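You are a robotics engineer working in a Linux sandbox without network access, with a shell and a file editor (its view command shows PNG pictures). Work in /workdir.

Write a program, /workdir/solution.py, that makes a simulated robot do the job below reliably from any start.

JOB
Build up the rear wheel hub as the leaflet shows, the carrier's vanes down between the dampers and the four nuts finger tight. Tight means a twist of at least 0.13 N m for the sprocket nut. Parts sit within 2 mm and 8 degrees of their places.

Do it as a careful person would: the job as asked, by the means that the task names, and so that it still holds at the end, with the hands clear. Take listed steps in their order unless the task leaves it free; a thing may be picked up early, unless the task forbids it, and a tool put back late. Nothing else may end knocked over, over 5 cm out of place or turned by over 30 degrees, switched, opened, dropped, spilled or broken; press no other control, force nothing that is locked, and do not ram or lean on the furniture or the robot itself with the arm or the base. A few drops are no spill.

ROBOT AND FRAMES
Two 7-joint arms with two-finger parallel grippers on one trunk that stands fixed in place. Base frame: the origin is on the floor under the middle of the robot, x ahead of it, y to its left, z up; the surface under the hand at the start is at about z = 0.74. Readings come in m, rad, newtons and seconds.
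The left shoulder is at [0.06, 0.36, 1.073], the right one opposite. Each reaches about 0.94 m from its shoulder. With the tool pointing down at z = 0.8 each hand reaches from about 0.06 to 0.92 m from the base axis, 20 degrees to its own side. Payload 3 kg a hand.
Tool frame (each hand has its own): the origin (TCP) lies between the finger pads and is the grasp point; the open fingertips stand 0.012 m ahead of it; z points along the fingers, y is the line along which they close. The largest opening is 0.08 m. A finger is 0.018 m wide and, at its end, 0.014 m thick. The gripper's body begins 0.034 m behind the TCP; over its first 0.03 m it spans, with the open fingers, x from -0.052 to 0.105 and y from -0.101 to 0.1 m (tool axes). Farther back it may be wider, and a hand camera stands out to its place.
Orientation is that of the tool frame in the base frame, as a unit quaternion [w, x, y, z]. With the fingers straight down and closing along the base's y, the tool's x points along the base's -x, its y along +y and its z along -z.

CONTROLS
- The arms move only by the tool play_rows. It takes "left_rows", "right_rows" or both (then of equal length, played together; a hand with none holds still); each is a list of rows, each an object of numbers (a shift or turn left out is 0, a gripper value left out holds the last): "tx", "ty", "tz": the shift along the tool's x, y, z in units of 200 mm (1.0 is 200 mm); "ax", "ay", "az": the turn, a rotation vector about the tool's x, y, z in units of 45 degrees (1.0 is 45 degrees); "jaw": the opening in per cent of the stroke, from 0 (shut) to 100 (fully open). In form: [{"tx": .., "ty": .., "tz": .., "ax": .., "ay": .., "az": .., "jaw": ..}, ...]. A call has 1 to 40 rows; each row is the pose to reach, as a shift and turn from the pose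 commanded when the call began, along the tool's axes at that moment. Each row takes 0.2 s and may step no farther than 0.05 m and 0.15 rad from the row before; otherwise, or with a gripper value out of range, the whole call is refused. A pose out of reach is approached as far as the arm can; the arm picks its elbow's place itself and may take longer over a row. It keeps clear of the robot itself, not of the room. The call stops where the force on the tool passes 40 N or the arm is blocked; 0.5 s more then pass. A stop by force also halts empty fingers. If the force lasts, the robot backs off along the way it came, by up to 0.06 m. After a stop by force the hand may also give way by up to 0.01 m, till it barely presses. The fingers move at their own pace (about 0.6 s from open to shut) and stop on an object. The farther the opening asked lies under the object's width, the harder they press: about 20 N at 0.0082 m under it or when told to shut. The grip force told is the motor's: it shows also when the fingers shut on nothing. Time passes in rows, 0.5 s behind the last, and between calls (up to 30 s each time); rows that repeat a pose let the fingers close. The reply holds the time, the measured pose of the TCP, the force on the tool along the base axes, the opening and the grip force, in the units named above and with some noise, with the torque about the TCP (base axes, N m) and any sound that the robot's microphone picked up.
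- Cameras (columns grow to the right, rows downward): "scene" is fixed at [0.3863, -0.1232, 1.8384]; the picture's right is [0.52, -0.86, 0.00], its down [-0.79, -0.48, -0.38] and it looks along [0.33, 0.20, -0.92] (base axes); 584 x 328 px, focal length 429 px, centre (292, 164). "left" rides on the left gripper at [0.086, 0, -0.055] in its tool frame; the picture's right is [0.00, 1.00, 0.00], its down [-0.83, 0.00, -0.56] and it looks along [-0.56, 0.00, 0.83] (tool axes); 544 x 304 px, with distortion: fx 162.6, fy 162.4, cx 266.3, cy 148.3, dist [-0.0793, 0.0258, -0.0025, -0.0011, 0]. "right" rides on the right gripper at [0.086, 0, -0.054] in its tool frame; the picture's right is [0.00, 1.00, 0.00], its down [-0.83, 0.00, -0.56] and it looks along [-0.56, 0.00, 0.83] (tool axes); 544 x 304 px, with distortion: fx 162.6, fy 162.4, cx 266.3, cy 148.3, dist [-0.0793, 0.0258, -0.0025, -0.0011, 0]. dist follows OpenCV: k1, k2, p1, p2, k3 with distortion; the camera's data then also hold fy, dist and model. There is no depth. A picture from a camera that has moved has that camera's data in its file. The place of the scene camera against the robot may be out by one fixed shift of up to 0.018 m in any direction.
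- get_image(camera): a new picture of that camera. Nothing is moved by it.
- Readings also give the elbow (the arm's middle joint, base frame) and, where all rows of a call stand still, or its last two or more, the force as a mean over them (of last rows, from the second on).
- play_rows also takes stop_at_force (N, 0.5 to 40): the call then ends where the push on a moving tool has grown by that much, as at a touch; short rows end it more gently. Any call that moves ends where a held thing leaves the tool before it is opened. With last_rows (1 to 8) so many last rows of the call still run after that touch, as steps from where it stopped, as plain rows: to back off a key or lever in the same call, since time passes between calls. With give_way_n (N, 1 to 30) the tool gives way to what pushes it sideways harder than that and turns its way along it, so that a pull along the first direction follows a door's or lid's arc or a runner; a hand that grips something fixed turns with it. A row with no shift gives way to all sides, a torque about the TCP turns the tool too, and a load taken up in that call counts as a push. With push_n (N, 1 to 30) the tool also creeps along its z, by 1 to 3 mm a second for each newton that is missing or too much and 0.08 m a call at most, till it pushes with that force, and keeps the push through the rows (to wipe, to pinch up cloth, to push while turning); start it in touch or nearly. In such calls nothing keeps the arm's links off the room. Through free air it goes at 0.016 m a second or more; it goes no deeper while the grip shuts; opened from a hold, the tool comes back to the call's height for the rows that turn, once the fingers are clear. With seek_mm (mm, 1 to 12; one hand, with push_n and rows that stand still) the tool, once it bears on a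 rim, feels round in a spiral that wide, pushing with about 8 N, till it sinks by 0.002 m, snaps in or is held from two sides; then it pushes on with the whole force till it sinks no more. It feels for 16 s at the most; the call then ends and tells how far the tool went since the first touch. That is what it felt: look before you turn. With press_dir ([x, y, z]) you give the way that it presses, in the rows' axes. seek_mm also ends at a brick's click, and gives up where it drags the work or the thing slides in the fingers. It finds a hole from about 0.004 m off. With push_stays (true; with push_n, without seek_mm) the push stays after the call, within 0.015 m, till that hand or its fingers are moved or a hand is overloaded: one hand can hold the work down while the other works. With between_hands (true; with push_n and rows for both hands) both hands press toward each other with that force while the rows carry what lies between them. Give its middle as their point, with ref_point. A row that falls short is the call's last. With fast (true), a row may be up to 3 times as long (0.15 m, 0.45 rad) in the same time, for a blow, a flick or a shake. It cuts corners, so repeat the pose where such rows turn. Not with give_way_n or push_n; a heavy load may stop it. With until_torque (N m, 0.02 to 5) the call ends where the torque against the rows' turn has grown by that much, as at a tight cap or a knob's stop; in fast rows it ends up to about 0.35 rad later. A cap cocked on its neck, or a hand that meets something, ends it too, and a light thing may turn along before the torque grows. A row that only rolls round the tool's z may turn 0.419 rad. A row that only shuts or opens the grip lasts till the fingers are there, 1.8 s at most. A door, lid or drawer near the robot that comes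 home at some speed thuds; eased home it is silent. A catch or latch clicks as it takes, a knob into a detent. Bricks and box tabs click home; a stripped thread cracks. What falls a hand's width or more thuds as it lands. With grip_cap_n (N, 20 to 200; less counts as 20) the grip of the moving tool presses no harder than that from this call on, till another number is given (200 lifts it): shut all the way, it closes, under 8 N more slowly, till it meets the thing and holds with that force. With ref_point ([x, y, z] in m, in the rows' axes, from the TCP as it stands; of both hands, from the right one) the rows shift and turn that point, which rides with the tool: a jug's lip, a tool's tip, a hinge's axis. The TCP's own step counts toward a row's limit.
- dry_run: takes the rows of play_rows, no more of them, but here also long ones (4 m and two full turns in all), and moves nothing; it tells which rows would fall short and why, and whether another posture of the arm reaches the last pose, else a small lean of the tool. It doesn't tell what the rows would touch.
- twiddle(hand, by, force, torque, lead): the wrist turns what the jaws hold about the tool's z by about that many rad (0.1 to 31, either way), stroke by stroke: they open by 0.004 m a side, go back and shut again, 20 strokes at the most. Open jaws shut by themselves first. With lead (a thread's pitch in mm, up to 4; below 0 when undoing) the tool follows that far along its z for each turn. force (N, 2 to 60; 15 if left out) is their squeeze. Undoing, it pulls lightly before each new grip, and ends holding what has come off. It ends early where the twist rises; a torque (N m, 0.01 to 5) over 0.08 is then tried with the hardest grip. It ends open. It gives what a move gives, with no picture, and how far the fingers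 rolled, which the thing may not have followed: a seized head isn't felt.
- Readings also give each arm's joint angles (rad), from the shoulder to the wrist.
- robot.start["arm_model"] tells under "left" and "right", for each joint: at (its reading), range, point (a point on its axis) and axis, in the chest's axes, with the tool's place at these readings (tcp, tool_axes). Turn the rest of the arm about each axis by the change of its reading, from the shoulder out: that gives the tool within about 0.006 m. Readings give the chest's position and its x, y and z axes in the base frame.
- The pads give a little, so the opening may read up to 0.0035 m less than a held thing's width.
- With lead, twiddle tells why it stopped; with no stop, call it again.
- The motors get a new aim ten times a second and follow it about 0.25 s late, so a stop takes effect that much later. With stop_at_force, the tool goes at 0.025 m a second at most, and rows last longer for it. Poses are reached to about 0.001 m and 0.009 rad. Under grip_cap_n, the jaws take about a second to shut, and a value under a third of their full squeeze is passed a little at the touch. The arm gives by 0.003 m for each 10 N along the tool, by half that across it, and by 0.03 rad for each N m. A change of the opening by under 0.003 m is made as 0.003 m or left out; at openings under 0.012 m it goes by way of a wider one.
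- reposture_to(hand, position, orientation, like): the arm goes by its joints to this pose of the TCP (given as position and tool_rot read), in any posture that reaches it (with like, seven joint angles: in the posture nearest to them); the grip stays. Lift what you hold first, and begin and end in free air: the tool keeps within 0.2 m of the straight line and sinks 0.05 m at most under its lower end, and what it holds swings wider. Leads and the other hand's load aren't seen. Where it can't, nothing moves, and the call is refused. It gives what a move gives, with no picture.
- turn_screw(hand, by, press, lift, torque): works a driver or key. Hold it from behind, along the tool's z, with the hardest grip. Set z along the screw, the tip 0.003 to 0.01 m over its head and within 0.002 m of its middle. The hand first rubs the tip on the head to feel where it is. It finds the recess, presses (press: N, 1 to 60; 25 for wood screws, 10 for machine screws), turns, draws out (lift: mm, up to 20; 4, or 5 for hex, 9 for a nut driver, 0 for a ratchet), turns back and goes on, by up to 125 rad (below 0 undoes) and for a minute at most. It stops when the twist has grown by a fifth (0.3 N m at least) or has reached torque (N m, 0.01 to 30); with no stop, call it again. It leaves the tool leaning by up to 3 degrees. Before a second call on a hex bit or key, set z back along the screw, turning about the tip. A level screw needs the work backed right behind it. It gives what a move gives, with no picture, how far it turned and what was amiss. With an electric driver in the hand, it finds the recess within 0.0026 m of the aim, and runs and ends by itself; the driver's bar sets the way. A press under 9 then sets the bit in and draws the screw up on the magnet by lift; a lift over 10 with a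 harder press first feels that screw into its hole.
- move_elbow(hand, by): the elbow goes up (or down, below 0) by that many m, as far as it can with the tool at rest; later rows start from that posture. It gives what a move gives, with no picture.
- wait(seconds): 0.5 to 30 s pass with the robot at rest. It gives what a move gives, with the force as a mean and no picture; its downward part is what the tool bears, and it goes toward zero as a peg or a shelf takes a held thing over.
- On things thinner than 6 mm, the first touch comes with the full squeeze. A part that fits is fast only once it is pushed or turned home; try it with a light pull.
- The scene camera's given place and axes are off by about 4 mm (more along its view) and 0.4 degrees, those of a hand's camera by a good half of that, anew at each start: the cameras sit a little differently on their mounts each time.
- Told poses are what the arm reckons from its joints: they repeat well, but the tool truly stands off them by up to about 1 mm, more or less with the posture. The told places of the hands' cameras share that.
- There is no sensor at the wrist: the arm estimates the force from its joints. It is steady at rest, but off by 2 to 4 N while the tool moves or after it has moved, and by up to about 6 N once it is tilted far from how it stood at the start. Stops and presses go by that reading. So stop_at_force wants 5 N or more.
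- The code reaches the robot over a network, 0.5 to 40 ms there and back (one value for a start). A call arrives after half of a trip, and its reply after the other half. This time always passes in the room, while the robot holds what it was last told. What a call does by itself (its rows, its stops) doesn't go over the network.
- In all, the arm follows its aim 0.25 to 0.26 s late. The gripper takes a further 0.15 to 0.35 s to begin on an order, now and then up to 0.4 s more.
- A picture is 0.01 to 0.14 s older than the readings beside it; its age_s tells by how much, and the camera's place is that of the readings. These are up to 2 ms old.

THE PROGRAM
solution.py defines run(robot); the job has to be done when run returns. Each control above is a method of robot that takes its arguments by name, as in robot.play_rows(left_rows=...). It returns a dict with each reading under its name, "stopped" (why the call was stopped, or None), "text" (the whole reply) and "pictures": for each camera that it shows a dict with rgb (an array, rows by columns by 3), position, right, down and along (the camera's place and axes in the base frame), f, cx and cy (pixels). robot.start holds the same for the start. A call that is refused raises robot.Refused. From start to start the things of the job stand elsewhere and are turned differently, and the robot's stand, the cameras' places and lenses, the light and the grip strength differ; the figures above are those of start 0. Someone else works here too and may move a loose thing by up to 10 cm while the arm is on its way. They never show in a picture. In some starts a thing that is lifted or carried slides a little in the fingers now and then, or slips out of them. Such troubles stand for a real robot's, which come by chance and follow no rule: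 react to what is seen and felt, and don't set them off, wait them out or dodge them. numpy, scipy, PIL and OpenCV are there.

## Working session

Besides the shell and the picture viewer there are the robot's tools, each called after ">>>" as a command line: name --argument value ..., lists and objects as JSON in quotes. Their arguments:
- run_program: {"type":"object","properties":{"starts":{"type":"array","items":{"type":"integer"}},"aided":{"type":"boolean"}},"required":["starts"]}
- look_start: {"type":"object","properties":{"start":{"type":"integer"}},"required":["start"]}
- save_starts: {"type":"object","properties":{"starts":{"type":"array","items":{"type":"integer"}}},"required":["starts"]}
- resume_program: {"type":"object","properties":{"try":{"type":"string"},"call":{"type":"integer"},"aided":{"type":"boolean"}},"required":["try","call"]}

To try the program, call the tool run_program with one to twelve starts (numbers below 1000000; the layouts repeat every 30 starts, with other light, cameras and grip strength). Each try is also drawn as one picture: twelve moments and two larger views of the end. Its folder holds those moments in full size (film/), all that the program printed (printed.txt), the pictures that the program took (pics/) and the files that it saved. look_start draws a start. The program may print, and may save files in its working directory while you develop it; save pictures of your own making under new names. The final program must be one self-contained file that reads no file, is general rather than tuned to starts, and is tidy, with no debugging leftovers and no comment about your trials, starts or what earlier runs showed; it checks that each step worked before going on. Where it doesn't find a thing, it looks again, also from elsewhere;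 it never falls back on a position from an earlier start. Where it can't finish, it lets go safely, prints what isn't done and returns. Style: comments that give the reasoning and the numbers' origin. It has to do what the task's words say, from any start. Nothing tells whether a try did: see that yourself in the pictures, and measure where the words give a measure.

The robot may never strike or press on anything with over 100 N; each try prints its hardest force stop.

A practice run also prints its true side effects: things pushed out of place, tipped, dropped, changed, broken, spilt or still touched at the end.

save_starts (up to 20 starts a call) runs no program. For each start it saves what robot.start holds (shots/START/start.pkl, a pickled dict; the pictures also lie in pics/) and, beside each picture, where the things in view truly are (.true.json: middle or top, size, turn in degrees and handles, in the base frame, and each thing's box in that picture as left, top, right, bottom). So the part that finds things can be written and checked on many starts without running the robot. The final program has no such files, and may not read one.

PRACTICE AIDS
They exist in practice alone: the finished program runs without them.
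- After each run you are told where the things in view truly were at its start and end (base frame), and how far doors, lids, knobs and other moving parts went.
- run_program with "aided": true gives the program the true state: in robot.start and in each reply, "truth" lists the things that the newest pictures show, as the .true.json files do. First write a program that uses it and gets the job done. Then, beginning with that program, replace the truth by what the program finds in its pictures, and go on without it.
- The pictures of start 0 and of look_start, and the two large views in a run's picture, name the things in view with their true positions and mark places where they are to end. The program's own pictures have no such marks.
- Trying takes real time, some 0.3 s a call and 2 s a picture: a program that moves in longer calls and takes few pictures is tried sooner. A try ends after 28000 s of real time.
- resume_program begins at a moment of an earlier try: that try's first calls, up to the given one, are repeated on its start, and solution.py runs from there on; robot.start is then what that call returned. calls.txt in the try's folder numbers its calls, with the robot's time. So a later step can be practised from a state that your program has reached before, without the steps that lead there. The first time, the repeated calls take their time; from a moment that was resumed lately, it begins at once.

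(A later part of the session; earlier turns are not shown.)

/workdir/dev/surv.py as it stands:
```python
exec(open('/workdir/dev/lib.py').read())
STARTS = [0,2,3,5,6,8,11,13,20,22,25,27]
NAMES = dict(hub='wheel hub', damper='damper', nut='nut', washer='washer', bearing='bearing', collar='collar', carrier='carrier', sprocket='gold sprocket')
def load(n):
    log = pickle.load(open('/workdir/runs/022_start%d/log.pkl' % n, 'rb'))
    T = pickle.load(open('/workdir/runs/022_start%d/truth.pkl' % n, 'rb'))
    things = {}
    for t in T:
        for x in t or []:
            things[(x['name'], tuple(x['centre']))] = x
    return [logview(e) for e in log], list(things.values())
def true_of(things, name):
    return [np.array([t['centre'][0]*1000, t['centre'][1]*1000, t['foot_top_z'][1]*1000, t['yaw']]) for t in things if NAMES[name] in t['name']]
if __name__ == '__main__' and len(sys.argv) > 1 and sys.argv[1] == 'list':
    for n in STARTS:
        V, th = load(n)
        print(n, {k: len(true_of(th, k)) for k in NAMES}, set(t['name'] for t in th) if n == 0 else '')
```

```bash
cd /workdir && sed -n 1,330p src/60_job.py
```

```text
# ---------------------------------------------------------------- the job

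# The leaflet's steps, with the seats in the hub's frame. A pocket's middle lies 44 from the axle and a stud 54.1;
# the heights are those of each part's top, added up from the parts under it.
STUDS = [turn(z=90 * k) @ shift(x=54.1) for k in range(4)]
STEPS = [
    (BEARING, [shift(z=7.0)]),
    (DAMPER, [turn(z=side * angle) @ shift(44, 0, 9.4) for angle in (22.5, 67.5, 112.5, 157.5) for side in (1, -1)]),
    (CARRIER, [shift(z=16.5)]),
    (SPROCKET, [shift(z=22.5)]),
    (WASHER, [stud @ shift(z=25.0) for stud in STUDS]),
    (NUT, [stud @ shift(z=35.9) for stud in STUDS]),
    (COLLAR, [shift(z=49.6)]),
]
TRAVEL = HUB_HEIGHT + 120   # the TCP over the table, where even the carrier's vanes pass 20 over the axle
LOOKOUT = HUB_HEIGHT + 95   # ... and where the empty fingers do
PITCH = 1.5                 # of the studs' thread
RESTING = (5, 5, 1, 0.3, 0.3, 5)    # the slack of a fit for a part that stands level at a known height


class Setback(Exception):
    """An attempt went wrong in a way that another one may mend."""


class Stuck(Exception):
    """The job can't go on."""


@dataclass(eq=False)
class Part:
    """A loose part: where it was last seen, the yaws at which the fingers met something, and how often it was missed."""
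    shape: Shape
    pose: np.ndarray
    blocked: tuple = ()
    misses: int = 0


class Job:
    def __init__(self, robot):
        self.arms = [Arm(robot, 'left'), Arm(robot, 'right')]
        self.arm = None         # the one at work; the other waits at its side
        self.hub = None
        self.fitted = [(HUB, np.eye(4))]
        self.loose = []
        self.hints = {}         # for each kind of part, where one was last
        self.load = None        # the part in the hand, with the place it came from
        self.held = None        # ... and its pose in the tool's frame

    # ------------------------------------------------------------ moving

    def move(self, *targets, **options):
        stopped = self.arm.go(*targets, **options)
        if stopped:
            raise Setback(stopped)

    def travel(self, target, jaw=None):
        """Straight up, across over everything, and straight down. The jaws change only on the way across."""
        height = self.arm.table + (TRAVEL if self.load else LOOKOUT)
        if self.arm.aim[2, 3] < height - 5:
            self.move(at_least(self.arm.aim, height), rest=0)
        over = at_least(target, height)
        self.move(over, over, target, jaw=jaw)

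    def park(self):
        self.travel(tool_at((600, 480 * self.arm.sign, 950), 0), STROKE)
        self.arm.parked = True

    def use(self, arm):
        for other in self.arms:
            if other is not arm and not other.parked:
                self.arm = other
                self.park()
        self.arm, arm.parked = arm, False

    def nearer_arm(self, position):
        return self.arms[0] if position[1] > 0 else self.arms[1]

    def lower(self, target, pace):
        """Goes down till it touches something. Returns how far short of the target it is."""
        for _ in range(2):      # the force reading also jumps by itself; a true touch comes again
            stopped = self.arm.go(target, pace=pace, stop_at_force=7)
            short = self.arm.tool[2, 3] - target[2, 3]
            if not stopped or short < 1.5:
                break
        return short

    def feel(self, position, yaw, opening, clear):
        """The height of what the fingertips meet, coming down from clear over this position."""
        self.move(tool_at(position + (TIP + clear) * UP, yaw), jaw=opening, rest=3)
        self.lower(tool_at(position + (TIP - clear) * UP, yaw), 3)
        return self.arm.tool[2, 3] - TIP

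    # ------------------------------------------------------------ looking

    def lookouts(self, near):
        """Tool poses from which the bench is searched: by this place first, then all over, then with the hand turned."""
        grid = [(x, y) for x in (690, 790) for y in (-440, -270, -100, 100, 270, 440)]
        spots = [(np.clip(near[0] - 20, 620, 790), np.clip(near[1], -500, 500)), *sorted(grid, key=lambda spot: math.dist(spot, near))]
        return [(sweep, tool_at((*spot, TABLE + LOOKOUT), yaw)) for sweep, yaw in enumerate((0, 50, -50)) for spot in spots]

    def look_from(self, tool):
        if not self.load:
            self.use(self.nearer_arm(tool[:3, 3]))
        while self.arm.stretch(tool) > 700:
            tool = shift(*-10 * heading(self.arm.bearing_to(tool[:3, 3]))) @ tool
        self.travel(at_least(tool, self.arm.table + TRAVEL) if self.load else tool, None if self.load else STROKE)
        return self.arm.look()

    def missing(self, shape):
        seats = next(seats for kind, seats in STEPS if kind is shape)
        return len(seats) - sum(kind is shape for kind, _ in self.fitted)

    def survey(self, tool, sweep=0):
        """Notes the loose parts that are seen from there, the large ones first."""
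        view = self.look_from(tool)
        bulk = [carry_solid(self.hub, block(circle(HUB.radius, 16), -HUB_HEIGHT, 0))]
        for shape in sorted(HANDLING, key=lambda shape: -shape.radius):
            if not self.missing(shape):
                continue
            # A damper's corner can pass for a nut, and so can the dark corners of the hub.
            taken = [(self.hub, 90)] + [(part.pose, 26) for part in self.loose if part.shape is DAMPER and shape is not DAMPER]
            allowed = lambda p: all(math.dist(p[:2], pose[:2, 3]) > room for pose, room in taken) and not view.hidden(p[None], bulk)[0]
            for pose in find(shape, view, self.arm.table + shape.tops[sweep % len(shape.tops)], self.missing(shape) + 1, allowed):
                known = [part for part in self.loose if part.shape is shape and apart(part.pose, pose) < max(shape.radius, 15)]
                if known:
                    known[0].pose = pose
                else:
                    self.loose.append(Part(shape, pose))

    def candidates(self, shape):
        """The loose parts of this kind; they are looked for if none is known."""
        for sweep, tool in self.lookouts(self.hints[shape]):
            parts = [part for part in self.loose if part.shape is shape]
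            if any(part.misses < 3 for part in parts) or len(parts) >= self.missing(shape):
                return parts
            self.survey(tool, sweep)
        raise Stuck(f'no {shape.name} is to be found')

    def face(self):
        """The uppermost large part of the hub, by which it is located, and that part's seat."""
        return [(shape, seat) for shape, seat in self.fitted if shape.large][-1]

    def in_the_way(self, of, view):
        solids = [solid for shape, seat in self.fitted if shape is not of for solid in shape.solids_at(self.hub @ seat)]
        return solids + (self.load.shape.solids_at(view.tool @ self.held) if self.load else [])

    def see_hub(self, view):
        """Corrects the hub's pose by a picture. Tells whether it is about where it was."""
        shape, seat = self.face()
        height = self.arm.table + HUB_HEIGHT
        poses = turned(shape, levelled(self.hub, height) @ seat, 1)
        pose = identify(shape, poses, [view], 6, (5, 5, 0.3, 0.3, 0.3, 5), self.in_the_way(shape, view))
        if pose is not None:
            self.hub = levelled(pose @ inverse(seat), height)
        return pose is not None

    def find_hub(self):
        shape, seat = self.face()
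        last = upright((BENCH[1] - 200, 0, 0)) if self.hub is None else self.hub
        for _, tool in self.lookouts(last[:2, 3]):
            view = self.look_from(tool)
            load = self.load.shape.solids_at(view.tool @ self.held) if self.load else []
            for pose in find(shape, view, self.arm.table + HUB_HEIGHT + seat[2, 3], 1, lambda p: True, load):
                self.hub = upright(pose[:3, 3], yaw_of(last) + wrapped(yaw_of(pose) - yaw_of(last), 90)) @ inverse(seat)
                return
        raise Stuck('the hub is not to be found')

    def check_hub(self, yaw=None):
        """Looks at the hub with the empty hand from right over it, where errors of the arm are those of the placing."""
        arm = self.arm
        for _ in range(3):
            self.use(arm)
            position = levelled(self.hub, arm.table + LOOKOUT)[:3, 3]
            tool = tool_at(position, arm.bearing_to(position) if yaw is None else yaw)
            while arm.stretch(tool) > 700:
                tool = shift(*-10 * heading(arm.bearing_to(position))) @ tool
            self.travel(tool, STROKE)
            view = arm.look()
            if self.see_hub(view):
                return view
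            self.find_hub()
        raise Stuck('the hub is not seen clearly')

    # ------------------------------------------------------------ setting up

    def calibrate(self, position, turns):
        """Learns the camera's mount from views of the hub with the hand turned by these angles."""
        arm, views = self.arm, []
        for angle in turns:
            self.travel(tool_at(position, arm.bearing_to(position) + arm.sign * angle), STROKE)
            views.append(arm.look())
        hub = fit_mount(arm, views, self.hub)
        if hub is None:
            raise Setback('the hub is not where it was')
        # An eighth of a turn swaps the tall ribs and the low ones, which a single view may confuse.
        fits = [refine(HUB, hub @ turn(z=angle), views, RESTING) for angle in (0, 45)]
        self.hub = levelled(max(fits, key=lambda fit: fit[1])[0])

    def pull_hub(self):
        """The hub stands too far out for an upright hand, so it is drawn nearer by one of its ribs.

        At the goal its foot is still on the table, and the left hand reaches the farthest stud.
        """
        goal = np.array([638.0, np.clip(self.hub[1, 3], -108, 108)])
        if abs(goal - self.hub[:2, 3]).max() < 14:
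            return True
        self.use(self.nearer_arm(self.hub[:3, 3]))
        arm = self.arm
        self.calibrate(levelled(self.hub, arm.table + LOOKOUT)[:3, 3] - 80 * heading(arm.bearing_to(self.hub[:3, 3])), (60, 0, -60))
        # The fingertips go into the pockets on both sides of the rib. The lean keeps the palm off the axle.
        grasp = upright(self.hub[:3, 3], wrapped(yaw_of(self.hub), 90)) @ tool_at((-46, 0, 0), 0, 20)
        self.travel(shift(z=30) @ grasp, 14)
        self.lower(shift(z=-12) @ grasp, 4)
        arm.set_jaw(0)
        if not 2 < arm.opening < 10:
            raise Setback('the fingers missed the rib')
        way = np.r_[goal - self.hub[:2, 3], 0]
        lag = 7 * unit(way) - 2 * UP    # the arm gives by this much under the pull
        start = arm.aim
        self.move(shift(*lag) @ start, shift(*way + lag) @ start, shift(*way) @ start, pace=5, free=False)
        arm.set_jaw(14)
        self.hub = shift(*way) @ self.hub
        self.find_hub()
        return False

    def gauge(self, arm):
        """Calibrates an arm's camera all round the hub, and its heights by touching the hub's rim."""
        self.use(arm)
        self.calibrate(levelled(self.hub, arm.table + LOOKOUT)[:3, 3], (90, 0, -90, -180))
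        yaw = arm.bearing_to(self.hub[:3, 3])
        rim = self.hub[:3, 3] - 62 * heading(yaw)
        self.travel(tool_at(rim + 75 * UP, yaw), 0)
        felt = self.feel(rim, yaw, 0, 15)
        if abs(felt - self.hub[2, 3]) > 12:
            raise Setback('the rim is not where it was seen')
        arm.mount = shift(z=self.hub[2, 3] - felt) @ arm.mount
        arm.table, self.hub = felt - HUB_HEIGHT, levelled(self.hub, felt)
        return True

    def set_up(self):
        self.find_hub()
        start = self.hub[1, 3]
        self.persist('bring the hub within reach', self.pull_hub, self.find_hub)
        # The trays stand to either side of where the hub was.
        for arm in self.arms:
            self.persist('gauge the hub', lambda: self.gauge(arm), self.find_hub)
            for x in (690, 790):
                self.survey(tool_at((x, start + 280 * arm.sign, arm.table + LOOKOUT), 0))
        for shape in HANDLING:
            self.hints[shape] = 740, start + (280 if shape in (DAMPER, WASHER, NUT) else -280)

    # ------------------------------------------------------------ taking a part

    def posts(self, but=None):
        """What stands about, as upright cylinders."""
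        hub, top = self.hub[:3, 3], max(seat[2, 3] for _, seat in self.fitted)
        reach = max(shape.radius for shape, _ in self.fitted)
        posts = [(*hub[:2], 8, hub[2] + AXLE_TOP), (*hub[:2], reach, hub[2] + top + 22 * (self.face()[0] is not HUB))]
        return posts + [(*part.pose[:2, 3], part.shape.radius, part.pose[2, 3] + 22 * (part.shape is CARRIER))
                        for part in self.loose if part is not but]

    def placing(self, arm, shape, seat, held):
        """The easiest of the ways in which the part can sit in this seat: its strain, and the part's pose on the hub."""
        handling, axle = HANDLING[shape], self.posts()[:1] if shape is DAMPER else []
        tool = lambda pose: self.hub @ pose @ shift(z=handling.release) @ inverse(held)
        # A nut is turned clockwise by half a turn from there.
        cost = lambda pose: strain(arm, tool(pose), handling.wide, axle) if shape is not NUT else \
            strain(arm, tool(pose), handling.wide, axle) + abs(arm.roll(tool(pose)) - 90) / 10
        return min(((cost(pose), pose) for pose in alike(shape, seat)), key=lambda option: option[0])

    def plan(self, part, seat, arms):
        """The easiest way to take the part and put it in the seat: its strain, the arm, and the tool's pose on the part."""
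        handling, posts, options = HANDLING[part.shape], self.posts(but=part), []
        for arm in arms:
            for grasp in handling.grasps():
                tool = part.pose @ grasp
                bad = sum(abs(wrapped(tool_yaw(tool) - yaw, 180)) < 35 for yaw in part.blocked)
                options.append((strain(arm, tool, handling.wide, posts) + 20 * bad + arm.stretch(tool) / 200, arm, grasp))
        best = math.inf, None, None
        for cost, arm, grasp in sorted(options, key=lambda option: option[0])[:40]:
            if cost < best[0]:
                cost += self.placing(arm, part.shape, seat, inverse(grasp))[0]
                best = (cost, arm, grasp) if cost < best[0] else best
        return best

    def examine(self, part, views, span, steps):
        """Fits the part to the near pictures, on whatever it may be lying."""
        shape = part.shape
        poses = [pose for top in shape.tops for pose in turned(shape, levelled(part.pose, self.arm.table + top), steps)]
        pose = identify(shape, poses, views, span, RESTING)
        if pose is None:
            self.loose.remove(part)
            self.survey(self.lookouts(part.pose[:2, 3])[0][1])
            for other in self.loose:
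                other.misses += (part.misses + 1) * (other.shape is shape and apart(other.pose, part.pose) < 10)
            raise Setback(f'the {shape.name} is not where it was')
        part.pose = levelled(pose)

    def take(self, shape, seat):
        handling = HANDLING[shape]
        plans = [(self.plan(part, seat, self.arms), part) for part in self.candidates(shape)]
        (cost, arm, grasp), part = min(plans, key=lambda plan: plan[0][0] + 10 * plan[1].misses + apart(plan[1].pose, self.hub) / 200)
        self.hints[shape] = part.pose[:2, 3]
        if arm is None:
            part.misses = 3
            raise Setback(f'the {shape.name} is out of reach')
        self.use(arm)
        if shape.large:     # it will hide most of the hub
            self.check_hub(tool_yaw(self.hub @ self.placing(arm, shape, seat, inverse(grasp))[1] @ grasp))
        # From a little beyond, the camera looks down more steeply, so an error in height tells less on the place.
        tool = part.pose @ grasp
        spots = [shift(*beyond * heading(tool_yaw(tool)) + over * UP) @ tool for beyond, over in ((40, 45), (20, 60), (0, 80))]
        self.travel(next((spot for spot in spots if strain(arm, spot, STROKE, self.posts()) < cost + 3), spots[-1]), STROKE)
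        views = [arm.look()]
        self.examine(part, views, 12, 2)
        self.move(shift(z=25) @ part.pose @ grasp, jaw=handling.wide, rest=2)
        views.append(arm.look())
        self.examine(part, views, 3, 0)
        part.misses += 1
        # A tray's rim, or the table under a flat part, lets the fingertips down less far.
        short = self.lower(part.pose @ grasp, 10)
        if short > handling.spare:
            part.blocked += (tool_yaw(arm.tool),)
            raise Setback(f'the fingers met something by the {shape.name}')
        if short > 1.5:
            self.move(shift(z=0.5) @ arm.aim, free=False)
        arm.set_jaw(0)
        if abs(arm.opening - handling.width) > 2:
```

```bash
cd /workdir && sed -n 331,800p src/60_job.py; cat exp/dev.py
```

```text
            raise Setback(f'the grip on the {shape.name} is {arm.opening:.1f} wide')
        # The fingers centre the part between them; along the pads it stays where it was.
        miss = (inverse(arm.tool) @ part.pose @ grasp)[:3, 3]
        self.loose.remove(part)
        self.load, self.held = part, shift(miss[0], 0, miss[2]) @ inverse(grasp)
        self.move(shift(z=25) @ arm.aim, pace=10, rest=0)

    # ------------------------------------------------------------ fitting a part

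    def see_load(self, view):
        """Corrects the part's pose in the hand by a picture."""
        shape = self.load.shape
        if abs(self.arm.opening - HANDLING[shape].width) > 3:
            raise Setback(f'the {shape.name} has slipped')
        frame = upright((view.tool @ self.held)[:3, 3], tool_yaw(view.tool))
        expected = inverse(frame) @ view.tool @ self.held
        pose = identify(shape, [expected], [view.seen_from(frame)], 4, (2, 1, 0.4, 0.3, 0.5, 2))
        if pose is not None:
            self.held = inverse(view.tool) @ frame @ pose

    def over(self, seat, height):
        """The tool's pose that has the part this far over its seat."""
        return self.hub @ seat @ shift(z=height) @ inverse(self.held)

    def sight(self, seat, height, travel=False):
        """Holds the part this far over its seat, and looks at both."""
        for _ in range(3):
            (self.travel if travel else self.move)(self.over(seat, height))
            view = self.arm.look()
            self.see_load(view)
            if self.load.shape.large or self.see_hub(view):
                return
            self.find_hub()
            travel = True
        raise Setback('the hub is not seen clearly')

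    def insert(self, seat):
        """Brings the part down to where it is let go."""
        arm, shape = self.arm, self.load.shape
        handling = HANDLING[shape]
        high = arm.table + TRAVEL - self.over(seat, 0)[2, 3]
        self.sight(seat, high, travel=True)
        for attempt in range(3):
            if high > handling.entry + 25 or attempt:
                self.sight(seat, handling.entry + 8)
            self.move(self.over(seat, handling.entry + 3), pace=10)
            arm.home_in(self.over(seat, handling.entry + 3), 0.4, 3)
            goal = self.over(seat, handling.release)
            # Slowly while it finds its way on, then as fast as a guarded move goes.
            first = self.over(seat, max(handling.entry - 8, handling.release))
            if self.lower(first, 2) > 1.8 and attempt:
                arm.press(12, 1.0, seek_mm=3)
            if arm.tool[2, 3] - first[2, 3] < 1.8:
                # A large part goes in unseen, so it has to be felt landing.
                beyond = 5.0 * shape.large
                short = self.lower(shift(z=-beyond) @ goal, 5) - beyond if first[2, 3] - goal[2, 3] > 1 else 0.0
                if short < -2.5:
                    raise Setback(f'the hub is not under the {shape.name}')
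                if short < 1.8:
                    return
            self.move(shift(z=self.over(seat, handling.entry + 8)[2, 3] - arm.aim[2, 3]) @ arm.aim, pace=10)
        raise Setback(f'the {shape.name} does not go in')

    def spin(self, angle, sink=0.0):
        rows = math.ceil(abs(angle) / 23.5)     # a row may roll by 24 degrees
        stopped = self.arm.play([self.arm.aim @ shift(z=sink * k / rows) @ turn(z=angle * k / rows) for k in range(1, rows + 1)])
        if stopped:
            raise Setback(stopped)

    def screw(self, seat):
        """Runs the nut down by half turns, till it stays put and the fingers ride over its corners.

        That takes the grip (about 20 N) times the nut's side (9.8 mm): 0.2 N m, and more with friction.
        """
        arm, height, tight = self.arm, HANDLING[NUT].release, 0
        self.move(self.over(seat, height - 0.8), free=False)
        flats = arm.opening
        for stroke in range(20):
            # Read at two angles 30 degrees apart, one of which is near a corner.
            openings = []
            for angle in (150, 30) if height < 3 else (180,):
                self.spin(angle, PITCH * angle / 360)
                openings.append(arm.opening)
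            tight = tight + 1 if max(openings) > flats + 1.2 else 0
            arm.set_jaw(25)
            if tight == 2:
                return
            self.spin(-180)
            arm.correct_aim()
            height = max(height - PITCH / 2, 0.0)
            self.move(self.over(seat, height), rest=0)
            arm.set_jaw(0)
        raise Setback('the nut does not get tight')

    def verify(self, shape, seat):
        """Feels for the part's top, which also presses it home. The bearing is out of the fingers' reach and is looked at."""
        handling, yaw = HANDLING[shape], tool_yaw(self.arm.aim)
        if handling.probe:
            opening, level = handling.probe
            top = (self.hub @ seat)[:3, 3] + level * UP
            self.move(tool_at(top + (TIP + 12) * UP, yaw), pace=10, rest=0)
            error = self.feel(top, yaw, opening, 12) - top[2]
        else:
            view = self.check_hub()
            poses = [self.hub @ seat @ shift(z=z) for z in range(0, 61, 4)]
            pose = identify(shape, poses, [view], 2, (0.5, 0.5, 5, 1, 1, 1), self.in_the_way(shape, view))
            error = math.inf if pose is None else pose[2, 3] - poses[0][2, 3]
        if abs(error) > 2:
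            raise Setback(f'the {shape.name} is {error:.1f} off its seat')

    def fit(self, shape, seat):
        self.take(shape, seat)
        cost, seat = self.placing(self.arm, shape, seat, self.held)
        self.insert(seat)
        self.load = None
        if shape is NUT:
            self.screw(seat)
        else:
            self.arm.set_jaw(HANDLING[shape].width + 11)
        self.verify(shape, seat)
        self.fitted.append((shape, seat))
        return True

    # ------------------------------------------------------------ mishaps

    def let_go(self):
        """Puts what the hand holds back where it came from, and draws the hand up."""
        arm, part = self.arm, self.load
        if part and arm.opening > HANDLING[part.shape].width - 3:
            tool = part.pose @ inverse(self.held)
            self.travel(shift(z=15) @ tool)
            self.lower(tool, 5)
            self.loose.append(part)
        elif part:
            self.hints[part.shape] = arm.tool[:2, 3]
        self.load = None
        arm.set_jaw(min(arm.opening + 10, STROKE))
        arm.go(at_least(arm.aim, arm.table + LOOKOUT))

    def persist(self, what, attempt, after_setback=None, tries=6):
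        """Repeats the attempt till it tells that it has worked."""
        for _ in range(tries):
            try:
                if attempt():
                    return
            except Setback as why:
                print(f'Trying again to {what}: {why}')
                self.let_go()
                if after_setback:
                    after_setback()
        raise Stuck(f'could not {what}')

    def build(self):
        self.set_up()
        for shape, seats in STEPS:
            for seat in seats:
                self.persist(f'fit a {shape.name}', lambda: self.fit(shape, seat))

    def finish(self):
        if self.load:
            self.let_go()
        self.use(self.arm)
        self.park()


def run(robot):
    job = Job(robot)
    try:
        job.build()
    except (Stuck, Setback, robot.Refused) as why:
        print('Stopped:', why)
    try:
        job.finish()
    except (Setback, robot.Refused) as why:
        print('The hands could not be cleared:', why)
    undone = [f'{job.missing(shape)} x {shape.name}' for shape, _ in STEPS if job.missing(shape)]
    print('Not fitted: ' + ', '.join(undone) if undone else 'The hub is built up and the nuts are tight.')


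# ======== development helpers
import pickle, os, sys, time, traceback
LOG, FITS, TR = [], [], open('trace.txt', 'w')
COUNT = [0]
def tr(*a): print(*a, file=TR, flush=True)
_print = print
def print(*a, **k):
    _print(*a, **k)
    if 'file' not in k: _print('>>>', *a, file=TR, flush=True)
_look, _play, _refine, _run = Arm.look, Arm.play, refine, run
def fmt(T): return '%s yaw %.2f lean %s' % (np.round(T[:3, 3], 2), yaw_of(T), np.round(np.degrees(T[:2, 2]), 2))
def look(self, tag=''):
    v = _look(self)
    tag = tag or sys._getframe(1).f_code.co_name
    LOG.append(dict(tag=tag, side=self.side, pose=v.pose.copy(), tool=v.tool.copy(), blinds=v.blinds, lens=v.lens, dist=v.distortion, image=v.image.round().clip(0, 255).astype(np.uint8), opening=self.opening, truth=LAST.get('truth')))
    v.index = len(LOG) - 1
    tr(' look', v.index, tag, 'call', COUNT[0])
    return v
def play(self, poses, jaw=None, **o):
    s = _play(self, poses, jaw, **o)
    r = self.reply
    extra = [l for l in r['text'].split('\n') if not l.startswith(('left', 'right', 'chest', 'clock', 'stopped in', 'truth'))]
    tr('  %s c%d t%.1f n%d' % (self.side[0], COUNT[0], r['clock'], len(poses)), np.round(self.tool[:3, 3], 1), 'y%.1f' % tool_yaw(self.tool), 'err', np.round(self.tool[:3, 3] - poses[-1][:3, 3], 1), 'F', self.force, 'op %.1f/%.0f' % (self.opening, r[self.side + '_grasp_force']), o or '', (s or '')[:110], extra or '')
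    return s
def refine(shape, pose, views, slack, others=(), *a, **k):
    T, q = _refine(shape, pose, views, slack, others, *a, **k)
    f = sys._getframe(1); names = []
    while f and len(names) < 3: names.append(f.f_code.co_name); f = f.f_back
    idx = [getattr(v, 'index', -1) for v in views]
    FITS.append(dict(shape=shape.name, pose=T, q=q, views=idx, poses=[v.pose.copy() for v in views], who=names))
    if 'find' not in names or q >= shape.sure: tr('   fit#%d' % (len(FITS) - 1), shape.name, names[1], idx, fmt(T), 'q %.2f' % q)
    return T, q
Arm.look, Arm.play = look, play
SHAPES = {s.name: s for s in (HUB, *HANDLING)}
def keep(name, obj): pickle.dump(obj, open(name + '.pkl', 'wb'))
def fetch(run, name): return pickle.load(open('/workdir/runs/%s/%s.pkl' % (run, name), 'rb'))
STATES = {}
def snapshot(job):
    STATES[COUNT[0]] = dict(hub=job.hub, fitted=[(s.name, p) for s, p in job.fitted], loose=[(p.shape.name, p.pose, p.blocked, p.misses) for p in job.loose], hints={s.name: h for s, h in job.hints.items()},
        arm=job.arm.side, arms=[(inverse(a.told_mount) @ a.mount, a.table, a.parked) for a in job.arms])
def restore(job, run, call):
    s = fetch(run, 'states')[call]; COUNT[0] += call
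    job.hub = s['hub']; job.fitted = [(SHAPES[n], p) for n, p in s['fitted']]; job.loose = [Part(SHAPES[n], *r) for n, *r in s['loose']]; job.hints = {SHAPES[n]: h for n, h in s['hints'].items()}
    job.arm = job.arms[s['arm'] == 'right']
    for a, (m, t, p) in zip(job.arms, s['arms']): a.mount, a.table, a.parked = a.told_mount @ m, t, p
def wrap(name, before=None):
    f = getattr(Job, name)
    def g(self, *a, **k):
        if before: before(self, *a)
        r = f(self, *a, **k)
        if name in ('lower', 'feel'): tr('   %s -> %.2f' % (name, r if name == 'lower' else r - a[0][2]))
        return r
    setattr(Job, name, g)
def on_fit(job, shape, seat):
    snapshot(job); tr('== fit', shape.name, np.round(seat[:3, 3]), 'call', COUNT[0], 'real %.0f' % (time.time() - T0), 'loose', ' '.join('%s%d' % (n[:3], sum(p.shape.name == n for p in job.loose)) for n in SHAPES))
wrap('fit', on_fit); wrap('lower'); wrap('feel')
LAST = {}
T0 = time.time()
class Counting:
    def __init__(self, robot): self._r = robot; self.start = robot.start; self.Refused = robot.Refused
    def __getattr__(self, name):
        f = getattr(self._r, name)
        def g(**k):
            COUNT[0] += 1; r = f(**k); LAST.clear(); LAST.update(r); return r
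        return g
def run(robot):
    robot = Counting(robot)
    for side in ('left', 'right'):
        if side not in robot.start.get('pictures', {}):
            robot.start.setdefault('pictures', {})[side] = robot.get_image(camera=side)['pictures'][side]
    try:
        globals().get('body_', _run)(robot)
    except Exception:
        print(traceback.format_exc()[-900:])
    finally:
        keep('log', LOG); keep('fits', FITS); keep('states', STATES)
        print('real %.0f s, sim %.0f s, %d calls, %d looks' % (time.time() - T0, LAST.get('clock', 0), COUNT[0], len(LOG)))
```

```bash
cd /workdir && cat dev/lib.py dev/ed.py; ls dev exp runs | head -150; nproc; free -g
```

```text
import glob, pickle, sys, json
for f in sorted(glob.glob('/workdir/src/[1-4]*.py')): exec(compile(open(f).read(), f, 'exec'))
def qR(q): return Rotation.from_quat([q[1], q[2], q[3], q[0]]).as_matrix()
def oldview(e, mount=np.zeros(6)):
    p = e['pic']; T = np.eye(4); C = np.stack([p['right'], p['down'], p['along']], 1)
    T[:3, :3] = Rotation.from_matrix(C).as_matrix(); T[:3, 3] = p['position'] * 1000
    T = T @ shift(*mount[:3]) @ turn(*mount[3:])
    h = e['cam']; tool = np.eye(4); tool[:3, :3] = qR(e['last'][h + '_tool_rot']); tool[:3, 3] = np.array(e['last'][h + '_position']) * 1000
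    w = e['last'][h + '_opening'] * 500
    bl = [carry_solid(tool, block(box(-11, 11, *sorted((s * (w - 2), s * (w + 30)))), -40, 13)) for s in (1, -1)]
    v = View(p, T, bl); v.rgb = p['rgb']; return v
def draw(v, shape, pose, others=(), size=500, zoom=None, text=''):
    P, n = v.edges_of(shape, pose, others)
    uv = v.project(P) if len(P) else v.project(pose[None, :3, 3])
    c = (uv.min(0) + uv.max(0)) / 2
    s = zoom or min(10, size / (1.25 * max((uv.max(0) - uv.min(0)).max(), 1)))
    M = np.float32([[-s, 0, c[0] * s + size / 2], [0, -s, c[1] * s + size / 2]])
    im = cv2.warpAffine(np.clip(v.image, 0, 255).astype(np.uint8), M, (size, size), flags=cv2.INTER_CUBIC)
    if len(P):
        off, st, ok = v.nearest_edges(P, n, shape.tone, 1.2); st = st * ok
        for p, o, t in zip(uv, off, st):
            q = (M[:, :2] @ p + M[:, 2]) * 16
            cv2.circle(im, (int(q[0]), int(q[1])), 18, (0, 255, 255) if abs(o) < 0.7 and t > 3 else (255, 0, 255), -1, cv2.LINE_AA, 4)
    cv2.putText(im, text, (4, 16), 0, 0.5, (255, 255, 0), 1)
    return im
def tile(ims, cols):
    ims = list(ims)
    while len(ims) % cols: ims.append(np.zeros_like(ims[0]))
    return np.vstack([np.hstack(ims[i:i + cols]) for i in range(0, len(ims), cols)])
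def show(f, im): cv2.imwrite(f, im[:, :, ::-1])
def fmt(T): return '%s yaw %.2f lean %s' % (np.round(T[:3, 3], 2), yaw_of(T), np.round(np.degrees(T[:2, 2]), 2))
def logview(e):
    v = View.__new__(View); v.pose, v.blinds, v.lens, v.distortion, v.image, v.tool = e['pose'].copy(), e['blinds'], e['lens'], e['dist'], e['image'].astype(np.float32), e['tool']
    return v
def getlog(run): return pickle.load(open(glob.glob('/workdir/runs/%s*/log.pkl' % run)[0], 'rb'))
def sub(f, a, b, n=1):
    f = '/workdir/src/' + {1: '10_geom.py', 2: '20_shapes.py', 3: '30_vision.py', 4: '40_arm.py', 5: '50_grasp.py', 6: '60_job.py'}[f] if isinstance(f, int) else f
    s = open(f).read()
    assert s.count(a) >= 1, (f, a)
    open(f, 'w').write(s.replace(a, b) if n == 0 else s.replace(a, b, n))
dev:
ba.py
base0.py
base1.py
det.py
det2.py
ed.py
fit.py
fp.py
fps.py
geo2.py
geo3.py
geo_hub.py
kin.py
lib.py
mont.py
seq.py
surv.py
t1.py
t10.py
t11.py
t12.py
t2.py
t3.py
t4.py
t5.py
t6.py
t7.py
t8.py
t9.py
vis.py

exp:
dev.py
e1.py
e10.py
e11.py
e2.py
e3.py
e4.py
e5.py
e6.py
e7.py
e8.py
e9.py
none.py

runs:
002_start1
004_start0
005_start0
006_start0
007_start0
008_start0
009_start0
010_start0
011_start0
012_start0
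013_start0
014_start0
015_start0
016_start0
017_start0
018_start0
019_start0
020_start0
021_start0
022_start0
022_start11
022_start13
022_start2
022_start20
022_start22
022_start25
022_start27
022_start3
022_start5
022_start6
022_start8
023_start0
023_start20
023_start5
023_start6
024_start0
024_start20
024_start5
024_start6
025_start0
025_start20
025_start5
025_start6
2
               total        used        free      shared  buff/cache   available
Mem:               3           0           3           0           0           3
Swap:              0           0           0
```

```bash
cd /workdir && cat dev/fp.py dev/fps.py; ls runs/025_start0; grep -E '>>>|== fit' runs/025_start*/trace.txt | cut -c1-200
```

```text
import sys; sys.argv = sys.argv[:3]
exec(open('/workdir/dev/surv.py').read())
SH = {s.name: s for s in (DAMPER, NUT, WASHER, COLLAR, BEARING, CARRIER, SPROCKET, HUB)}
half = int(sys.argv[1]); out = []
for n in STARTS[half::2]:
    V, th = load(n)
    for vi, v in enumerate(V):
        for name, shape in SH.items():
            tr = true_of(th, name); top = 740 + shape.tops[0]
            for rank, p in enumerate(sightings(shape, v, top)[:(12 if name in ('nut', 'washer', 'damper') else 4)]):
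                span = 3 + min(shape.radius, 24) / 4
                T, q = refine(shape, search(shape, turned(shape, upright(p)), [v], span), [v], (5, 5, 2, .3, .3, 10))
                d = min([np.linalg.norm(t[:2] - T[:2, 3]) for t in tr] + [99])
                near = min([(np.linalg.norm(np.array(t['centre'][:2]) * 1000 - T[:2, 3]), t['name']) for t in th])
                out.append(dict(n=n, v=vi, name=name, q=q, d=d, hue=bool(has_hue(shape, T, v)), rank=rank, T=T, near=near, dist=np.linalg.norm(v.pose[:3, 3] - T[:3, 3])))
pickle.dump(out, open('../tmp/fp%d.pkl' % half, 'wb'))
import sys; sys.argv = sys.argv[:1]
exec(open('/workdir/dev/surv.py').read())
R = sum((pickle.load(open('../tmp/fp%d.pkl' % h, 'rb')) for h in (0, 1)), [])
TH = {n: load(n)[1] for n in STARTS}
for r in R:
    if r['name'] == 'nut':
        D = np.array(true_of(TH[r['n']], 'damper')); x, y = r['T'][:2, 3]
        if 735 < x < 805 and D[:, 1].min() - 25 < y < D[:, 1].max() + 25 and r['near'][0] > 28: r['d'] = 0
for name in dict.fromkeys(r['name'] for r in R):
    X = [r for r in R if r['name'] == name]
    t = [r['q'] for r in X if r['d'] < 9 and r['hue']] or [0]
    tn = [r['q'] for r in X if r['d'] < 9 and r['hue'] and r['dist'] < 260] or [0]
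    print(name, 'true n', len(t), np.round(np.percentile(t, [0, 5, 10, 25, 50]), 2), 'near', len(tn), np.round(np.percentile(tn, [0, 5, 10, 25, 50]), 2), 'true w/o hue', sum(r['d'] < 9 and not r['hue'] and r['q'] > .5 for r in X))
    f = sorted([r for r in X if r['d'] >= 9 and r['hue']], key=lambda r: -r['q'])
    print('   false', len(f), ' '.join('%.2f:%s' % (r['q'], r['near'][1].split()[-1][:4] if r['near'][0] < 25 else '%d,%d' % tuple(r['T'][:2, 3])) for r in f[:16]))
calls.txt
film
film.png
fits.pkl
log.pkl
pics
printed.txt
solution.py
states.pkl
trace.txt
runs/025_start0/trace.txt:== fit bearing [0. 0. 7.] call 57 real 186 loose hub0 bea1 dam8 car1 spr1 was5 nut6 col1
runs/025_start0/trace.txt:== fit damper [41. 17.  9.] call 79 real 208 loose hub0 bea0 dam8 car1 spr1 was5 nut6 col1
runs/025_start0/trace.txt:== fit damper [ 41. -17.   9.] call 101 real 229 loose hub0 bea0 dam7 car1 spr1 was5 nut6 col1
runs/025_start0/trace.txt:== fit damper [17. 41.  9.] call 122 real 251 loose hub0 bea0 dam6 car1 spr1 was5 nut6 col1
runs/025_start0/trace.txt:== fit damper [ 17. -41.   9.] call 143 real 272 loose hub0 bea0 dam5 car1 spr1 was5 nut6 col1
runs/025_start0/trace.txt:== fit damper [-17.  41.   9.] call 166 real 294 loose hub0 bea0 dam4 car1 spr1 was5 nut6 col1
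runs/025_start0/trace.txt:== fit damper [-17. -41.   9.] call 190 real 318 loose hub0 bea0 dam3 car1 spr1 was5 nut6 col1
runs/025_start0/trace.txt:== fit damper [-41.  17.   9.] call 212 real 342 loose hub0 bea0 dam2 car1 spr1 was5 nut6 col1
runs/025_start0/trace.txt:== fit damper [-41. -17.   9.] call 233 real 365 loose hub0 bea0 dam1 car1 spr1 was5 nut6 col1
runs/025_start0/trace.txt:== fit carrier [ 0.  0. 16.] call 255 real 391 loose hub0 bea0 dam0 car1 spr1 was5 nut6 col1
runs/025_start0/trace.txt:== fit sprocket [ 0.  0. 22.] call 278 real 419 loose hub0 bea0 dam0 car0 spr1 was5 nut6 col1
runs/025_start0/trace.txt:== fit washer [54.  0. 25.] call 302 real 454 loose hub0 bea0 dam0 car0 spr0 was5 nut6 col1
runs/025_start0/trace.txt:== fit washer [ 0. 54. 25.] call 324 real 484 loose hub0 bea0 dam0 car0 spr0 was4 nut6 col1
runs/025_start0/trace.txt:== fit washer [-54.   0.  25.] call 346 real 512 loose hub0 bea0 dam0 car0 spr0 was3 nut6 col1
runs/025_start0/trace.txt:== fit washer [ -0. -54.  25.] call 368 real 542 loose hub0 bea0 dam0 car0 spr0 was2 nut6 col1
runs/025_start0/trace.txt:== fit nut [54.  0. 36.] call 392 real 574 loose hub0 bea0 dam0 car0 spr0 was1 nut6 col1
runs/025_start0/trace.txt:== fit nut [ 0. 54. 36.] call 486 real 745 loose hub0 bea0 dam0 car0 spr0 was1 nut5 col1
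runs/025_start0/trace.txt:== fit nut [-54.   0.  36.] call 578 real 877 loose hub0 bea0 dam0 car0 spr0 was1 nut4 col1
runs/025_start0/trace.txt:>>> Trying again to fit a nut: the nut is not where it was
runs/025_start0/trace.txt:== fit nut [-54.   0.  36.] call 587 real 886 loose hub0 bea0 dam0 car0 spr0 was1 nut3 col1
runs/025_start0/trace.txt:>>> Trying again to fit a nut: the nut is not where it was
runs/025_start0/trace.txt:== fit nut [-54.   0.  36.] call 594 real 892 loose hub0 bea0 dam0 car0 spr0 was1 nut2 col1
runs/025_start0/trace.txt:== fit nut [ -0. -54.  36.] call 688 real 1027 loose hub0 bea0 dam0 car0 spr0 was1 nut1 col1
runs/025_start0/trace.txt:== fit collar [ 0.  0. 50.] call 779 real 1179 loose hub0 bea0 dam0 car0 spr0 was1 nut0 col1
runs/025_start0/trace.txt:>>> The hub is built up and the nuts are tight.
runs/025_start0/trace.txt:>>> real 1219 s, sim 1227 s, 808 calls, 103 looks
runs/025_start20/trace.txt:== fit bearing [0. 0. 7.] call 57 real 196 loose hub0 bea1 dam8 car1 spr1 was6 nut5 col1
runs/025_start20/trace.txt:== fit damper [41. 17.  9.] call 81 real 224 loose hub0 bea0 dam8 car1 spr1 was6 nut5 col1
runs/025_start20/trace.txt:== fit damper [ 41. -17.   9.] call 103 real 246 loose hub0 bea0 dam7 car1 spr1 was6 nut5 col1
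runs/025_start20/trace.txt:== fit damper [17. 41.  9.] call 126 real 270 loose hub0 bea0 dam6 car1 spr1 was6 nut5 col1
runs/025_start20/trace.txt:== fit damper [ 17. -41.   9.] call 150 real 295 loose hub0 bea0 dam5 car1 spr1 was6 nut5 col1
runs/025_start20/trace.txt:== fit damper [-17.  41.   9.] call 174 real 318 loose hub0 bea0 dam4 car1 spr1 was6 nut5 col1
runs/025_start20/trace.txt:== fit damper [-17. -41.   9.] call 196 real 341 loose hub0 bea0 dam3 car1 spr1 was6 nut5 col1
runs/025_start20/trace.txt:== fit damper [-41.  17.   9.] call 220 real 369 loose hub0 bea0 dam2 car1 spr1 was6 nut5 col1
runs/025_start20/trace.txt:== fit damper [-41. -17.   9.] call 242 real 397 loose hub0 bea0 dam1 car1 spr1 was6 nut5 col1
runs/025_start20/trace.txt:>>> Trying again to fit a damper: the damper is out of reach
runs/025_start20/trace.txt:== fit damper [-41. -17.   9.] call 244 real 398 loose hub0 bea0 dam1 car1 spr1 was6 nut5 col1
runs/025_start20/trace.txt:>>> Trying again to fit a damper: the damper is out of reach
runs/025_start20/trace.txt:== fit damper [-41. -17.   9.] call 246 real 399 loose hub0 bea0 dam1 car1 spr1 was6 nut5 col1
runs/025_start20/trace.txt:>>> Trying again to fit a damper: the damper is out of reach
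runs/025_start20/trace.txt:== fit damper [-41. -17.   9.] call 248 real 400 loose hub0 bea0 dam1 car1 spr1 was6 nut5 col1
runs/025_start20/trace.txt:>>> Trying again to fit a damper: the damper is out of reach
runs/025_start20/trace.txt:== fit damper [-41. -17.   9.] call 250 real 401 loose hub0 bea0 dam1 car1 spr1 was6 nut5 col1
runs/025_start20/trace.txt:>>> Trying again to fit a damper: the damper is out of reach
runs/025_start20/trace.txt:== fit damper [-41. -17.   9.] call 252 real 402 loose hub0 bea0 dam1 car1 spr1 was6 nut5 col1
runs/025_start20/trace.txt:>>> Trying again to fit a damper: the damper is out of reach
runs/025_start20/trace.txt:>>> Stopped: could not fit a damper
runs/025_start20/trace.txt:>>> Not fitted: 1 x damper, 1 x carrier, 1 x sprocket, 4 x washer, 4 x nut, 1 x collar
runs/025_start20/trace.txt:>>> real 405 s, sim 463 s, 255 calls, 50 looks
runs/025_start5/trace.txt:== fit bearing [0. 0. 7.] call 57 real 192 loose hub0 bea1 dam8 car1 spr1 was4 nut6 col1
runs/025_start5/trace.txt:== fit damper [41. 17.  9.] call 76 real 216 loose hub0 bea0 dam8 car1 spr1 was4 nut6 col1
runs/025_start5/trace.txt:== fit damper [ 41. -17.   9.] call 100 real 238 loose hub0 bea0 dam7 car1 spr1 was4 nut6 col1
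runs/025_start5/trace.txt:>>> Trying again to fit a damper: the damper is not where it was
runs/025_start5/trace.txt:== fit damper [ 41. -17.   9.] call 110 real 261 loose hub0 bea0 dam7 car1 spr1 was4 nut6 col1
runs/025_start5/trace.txt:== fit damper [17. 41.  9.] call 135 real 284 loose hub0 bea0 dam6 car1 spr1 was4 nut6 col1
runs/025_start5/trace.txt:== fit damper [ 17. -41.   9.] call 158 real 308 loose hub0 bea0 dam5 car1 spr1 was4 nut6 col1
runs/025_start5/trace.txt:== fit damper [-17.  41.   9.] call 181 real 329 loose hub0 bea0 dam4 car1 spr1 was4 nut6 col1
runs/025_start5/trace.txt:== fit damper [-17. -41.   9.] call 219 real 365 loose hub0 bea0 dam3 car1 spr1 was4 nut6 col1
runs/025_start5/trace.txt:== fit damper [-41.  17.   9.] call 249 real 396 loose hub0 bea0 dam2 car1 spr1 was4 nut6 col1
runs/025_start5/trace.txt:== fit damper [-41. -17.   9.] call 273 real 419 loose hub0 bea0 dam1 car1 spr1 was4 nut6 col1
runs/025_start5/trace.txt:>>> Trying again to fit a damper: the damper is not where it was
runs/025_start5/trace.txt:== fit damper [-41. -17.   9.] call 281 real 433 loose hub0 bea0 dam1 car1 spr1 was4 nut6 col1
runs/025_start5/trace.txt:== fit carrier [ 0.  0. 16.] call 301 real 450 loose hub0 bea0 dam0 car1 spr1 was4 nut6 col1
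runs/025_start5/trace.txt:== fit sprocket [ 0.  0. 22.] call 327 real 480 loose hub0 bea0 dam0 car0 spr1 was4 nut6 col1
runs/025_start5/trace.txt:== fit washer [54.  0. 25.] call 351 real 512 loose hub0 bea0 dam0 car0 spr0 was4 nut6 col1
runs/025_start5/trace.txt:== fit washer [ 0. 54. 25.] call 377 real 546 loose hub0 bea0 dam0 car0 spr0 was3 nut6 col1
runs/025_start5/trace.txt:== fit washer [-54.   0.  25.] call 398 real 576 loose hub0 bea0 dam0 car0 spr0 was2 nut6 col1
runs/025_start5/trace.txt:== fit washer [ -0. -54.  25.] call 419 real 603 loose hub0 bea0 dam0 car0 spr0 was1 nut6 col1
runs/025_start5/trace.txt:== fit nut [54.  0. 36.] call 440 real 632 loose hub0 bea0 dam0 car0 spr0 was0 nut6 col1
runs/025_start5/trace.txt:>>> Trying again to fit a nut: the nut is not where it was
runs/025_start5/trace.txt:== fit nut [54.  0. 36.] call 448 real 641 loose hub0 bea0 dam0 car0 spr0 was0 nut5 col1
runs/025_start5/trace.txt:== fit nut [ 0. 54. 36.] call 538 real 824 loose hub0 bea0 dam0 car0 spr0 was0 nut4 col1
runs/025_start5/trace.txt:>>> Trying again to fit a nut: the nut is not where it was
runs/025_start5/trace.txt:== fit nut [ 0. 54. 36.] call 548 real 834 loose hub0 bea0 dam0 car0 spr0 was0 nut3 col1
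runs/025_start5/trace.txt:== fit nut [-54.   0.  36.] call 642 real 962 loose hub0 bea0 dam0 car0 spr0 was0 nut2 col1
runs/025_start5/trace.txt:== fit nut [ -0. -54.  36.] call 733 real 1112 loose hub0 bea0 dam0 car0 spr0 was0 nut1 col1
runs/025_start5/trace.txt:== fit collar [ 0.  0. 50.] call 825 real 1272 loose hub0 bea0 dam0 car0 spr0 was0 nut0 col1
runs/025_start5/trace.txt:>>> Trying again to fit a collar: the hub is not under the collar
runs/025_start5/trace.txt:== fit collar [ 0.  0. 50.] call 861 real 1309 loose hub0 bea0 dam0 car0 spr0 was0 nut0 col1
runs/025_start5/trace.txt:>>> Trying again to fit a collar: the collar does not go in
runs/025_start5/trace.txt:== fit collar [ 0.  0. 50.] call 896 real 1350 loose hub0 bea0 dam0 car0 spr0 was0 nut0 col1
runs/025_start5/trace.txt:>>> Trying again to fit a collar: the collar does not go in
runs/025_start5/trace.txt:== fit collar [ 0.  0. 50.] call 934 real 1393 loose hub0 bea0 dam0 car0 spr0 was0 nut0 col1
runs/025_start5/trace.txt:>>> The hub is built up and the nuts are tight.
runs/025_start5/trace.txt:>>> real 1430 s, sim 1454 s, 968 calls, 128 looks
runs/025_start6/trace.txt:>>> Trying again to bring the hub within reach: stopped in row 12 (right hand): the force on the tool passed its limit at 40 N (the readings are from after the stop); the com
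runs/025_start6/trace.txt:>>> Trying again to bring the hub within reach: stopped in row 27 (right hand): the force on the tool passed its limit at 40 N (the readings are from after the stop); the com
runs/025_start6/trace.txt:>>> Trying again to bring the hub within reach: stopped in row 9 (right hand): the force on the tool passed its limit at 40 N (the readings are from after the stop); the comm
runs/025_start6/trace.txt:== fit bearing [0. 0. 7.] call 101 real 257 loose hub0 bea1 dam8 car1 spr1 was6 nut5 col1
runs/025_start6/trace.txt:== fit damper [41. 17.  9.] call 120 real 278 loose hub0 bea0 dam8 car1 spr1 was6 nut5 col1
runs/025_start6/trace.txt:== fit damper [ 41. -17.   9.] call 144 real 302 loose hub0 bea0 dam7 car1 spr1 was6 nut5 col1
runs/025_start6/trace.txt:== fit damper [17. 41.  9.] call 168 real 321 loose hub0 bea0 dam6 car1 spr1 was6 nut5 col1
runs/025_start6/trace.txt:== fit damper [ 17. -41.   9.] call 189 real 342 loose hub0 bea0 dam5 car1 spr1 was6 nut5 col1
runs/025_start6/trace.txt:== fit damper [-17.  41.   9.] call 210 real 362 loose hub0 bea0 dam4 car1 spr1 was6 nut5 col1
runs/025_start6/trace.txt:== fit damper [-17. -41.   9.] call 234 real 385 loose hub0 bea0 dam3 car1 spr1 was6 nut5 col1
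runs/025_start6/trace.txt:== fit damper [-41.  17.   9.] call 255 real 406 loose hub0 bea0 dam2 car1 spr1 was6 nut5 col1
runs/025_start6/trace.txt:== fit damper [-41. -17.   9.] call 276 real 428 loose hub0 bea0 dam1 car1 spr1 was6 nut5 col1
runs/025_start6/trace.txt:== fit carrier [ 0.  0. 16.] call 301 real 453 loose hub0 bea0 dam0 car1 spr1 was6 nut5 col1
runs/025_start6/trace.txt:== fit sprocket [ 0.  0. 22.] call 327 real 483 loose hub0 bea0 dam0 car0 spr1 was6 nut5 col1
runs/025_start6/trace.txt:== fit washer [54.  0. 25.] call 351 real 517 loose hub0 bea0 dam0 car0 spr0 was6 nut5 col1
runs/025_start6/trace.txt:>>> Trying again to fit a washer: the washer is not where it was
runs/025_start6/trace.txt:== fit washer [54.  0. 25.] call 359 real 531 loose hub0 bea0 dam0 car0 spr0 was6 nut5 col1
runs/025_start6/trace.txt:== fit washer [ 0. 54. 25.] call 391 real 571 loose hub0 bea0 dam0 car0 spr0 was5 nut5 col1
runs/025_start6/trace.txt:== fit washer [-54.   0.  25.] call 412 real 600 loose hub0 bea0 dam0 car0 spr0 was4 nut5 col1
runs/025_start6/trace.txt:>>> Trying again to fit a washer: the washer is not where it was
runs/025_start6/trace.txt:== fit washer [-54.   0.  25.] call 421 real 614 loose hub0 bea0 dam0 car0 spr0 was4 nut5 col1
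runs/025_start6/trace.txt:>>> Trying again to fit a washer: the washer is not where it was
runs/025_start6/trace.txt:== fit washer [-54.   0.  25.] call 428 real 624 loose hub0 bea0 dam0 car0 spr0 was5 nut5 col1
runs/025_start6/trace.txt:>>> Trying again to fit a washer: the washer is not where it was
runs/025_start6/trace.txt:== fit washer [-54.   0.  25.] call 435 real 632 loose hub0 bea0 dam0 car0 spr0 was7 nut5 col1
runs/025_start6/trace.txt:>>> Trying again to fit a washer: the washer is not where it was
runs/025_start6/trace.txt:== fit washer [-54.   0.  25.] call 442 real 642 loose hub0 bea0 dam0 car0 spr0 was7 nut5 col1
runs/025_start6/trace.txt:>>> Trying again to fit a washer: the washer is not where it was
runs/025_start6/trace.txt:== fit washer [-54.   0.  25.] call 449 real 651 loose hub0 bea0 dam0 car0 spr0 was6 nut5 col1
runs/025_start6/trace.txt:>>> Trying again to fit a washer: the washer is not where it was
runs/025_start6/trace.txt:>>> Stopped: could not fit a washer
runs/025_start6/trace.txt:>>> Not fitted: 2 x washer, 4 x nut, 1 x collar
runs/025_start6/trace.txt:>>> real 662 s, sim 746 s, 457 calls, 98 looks
```

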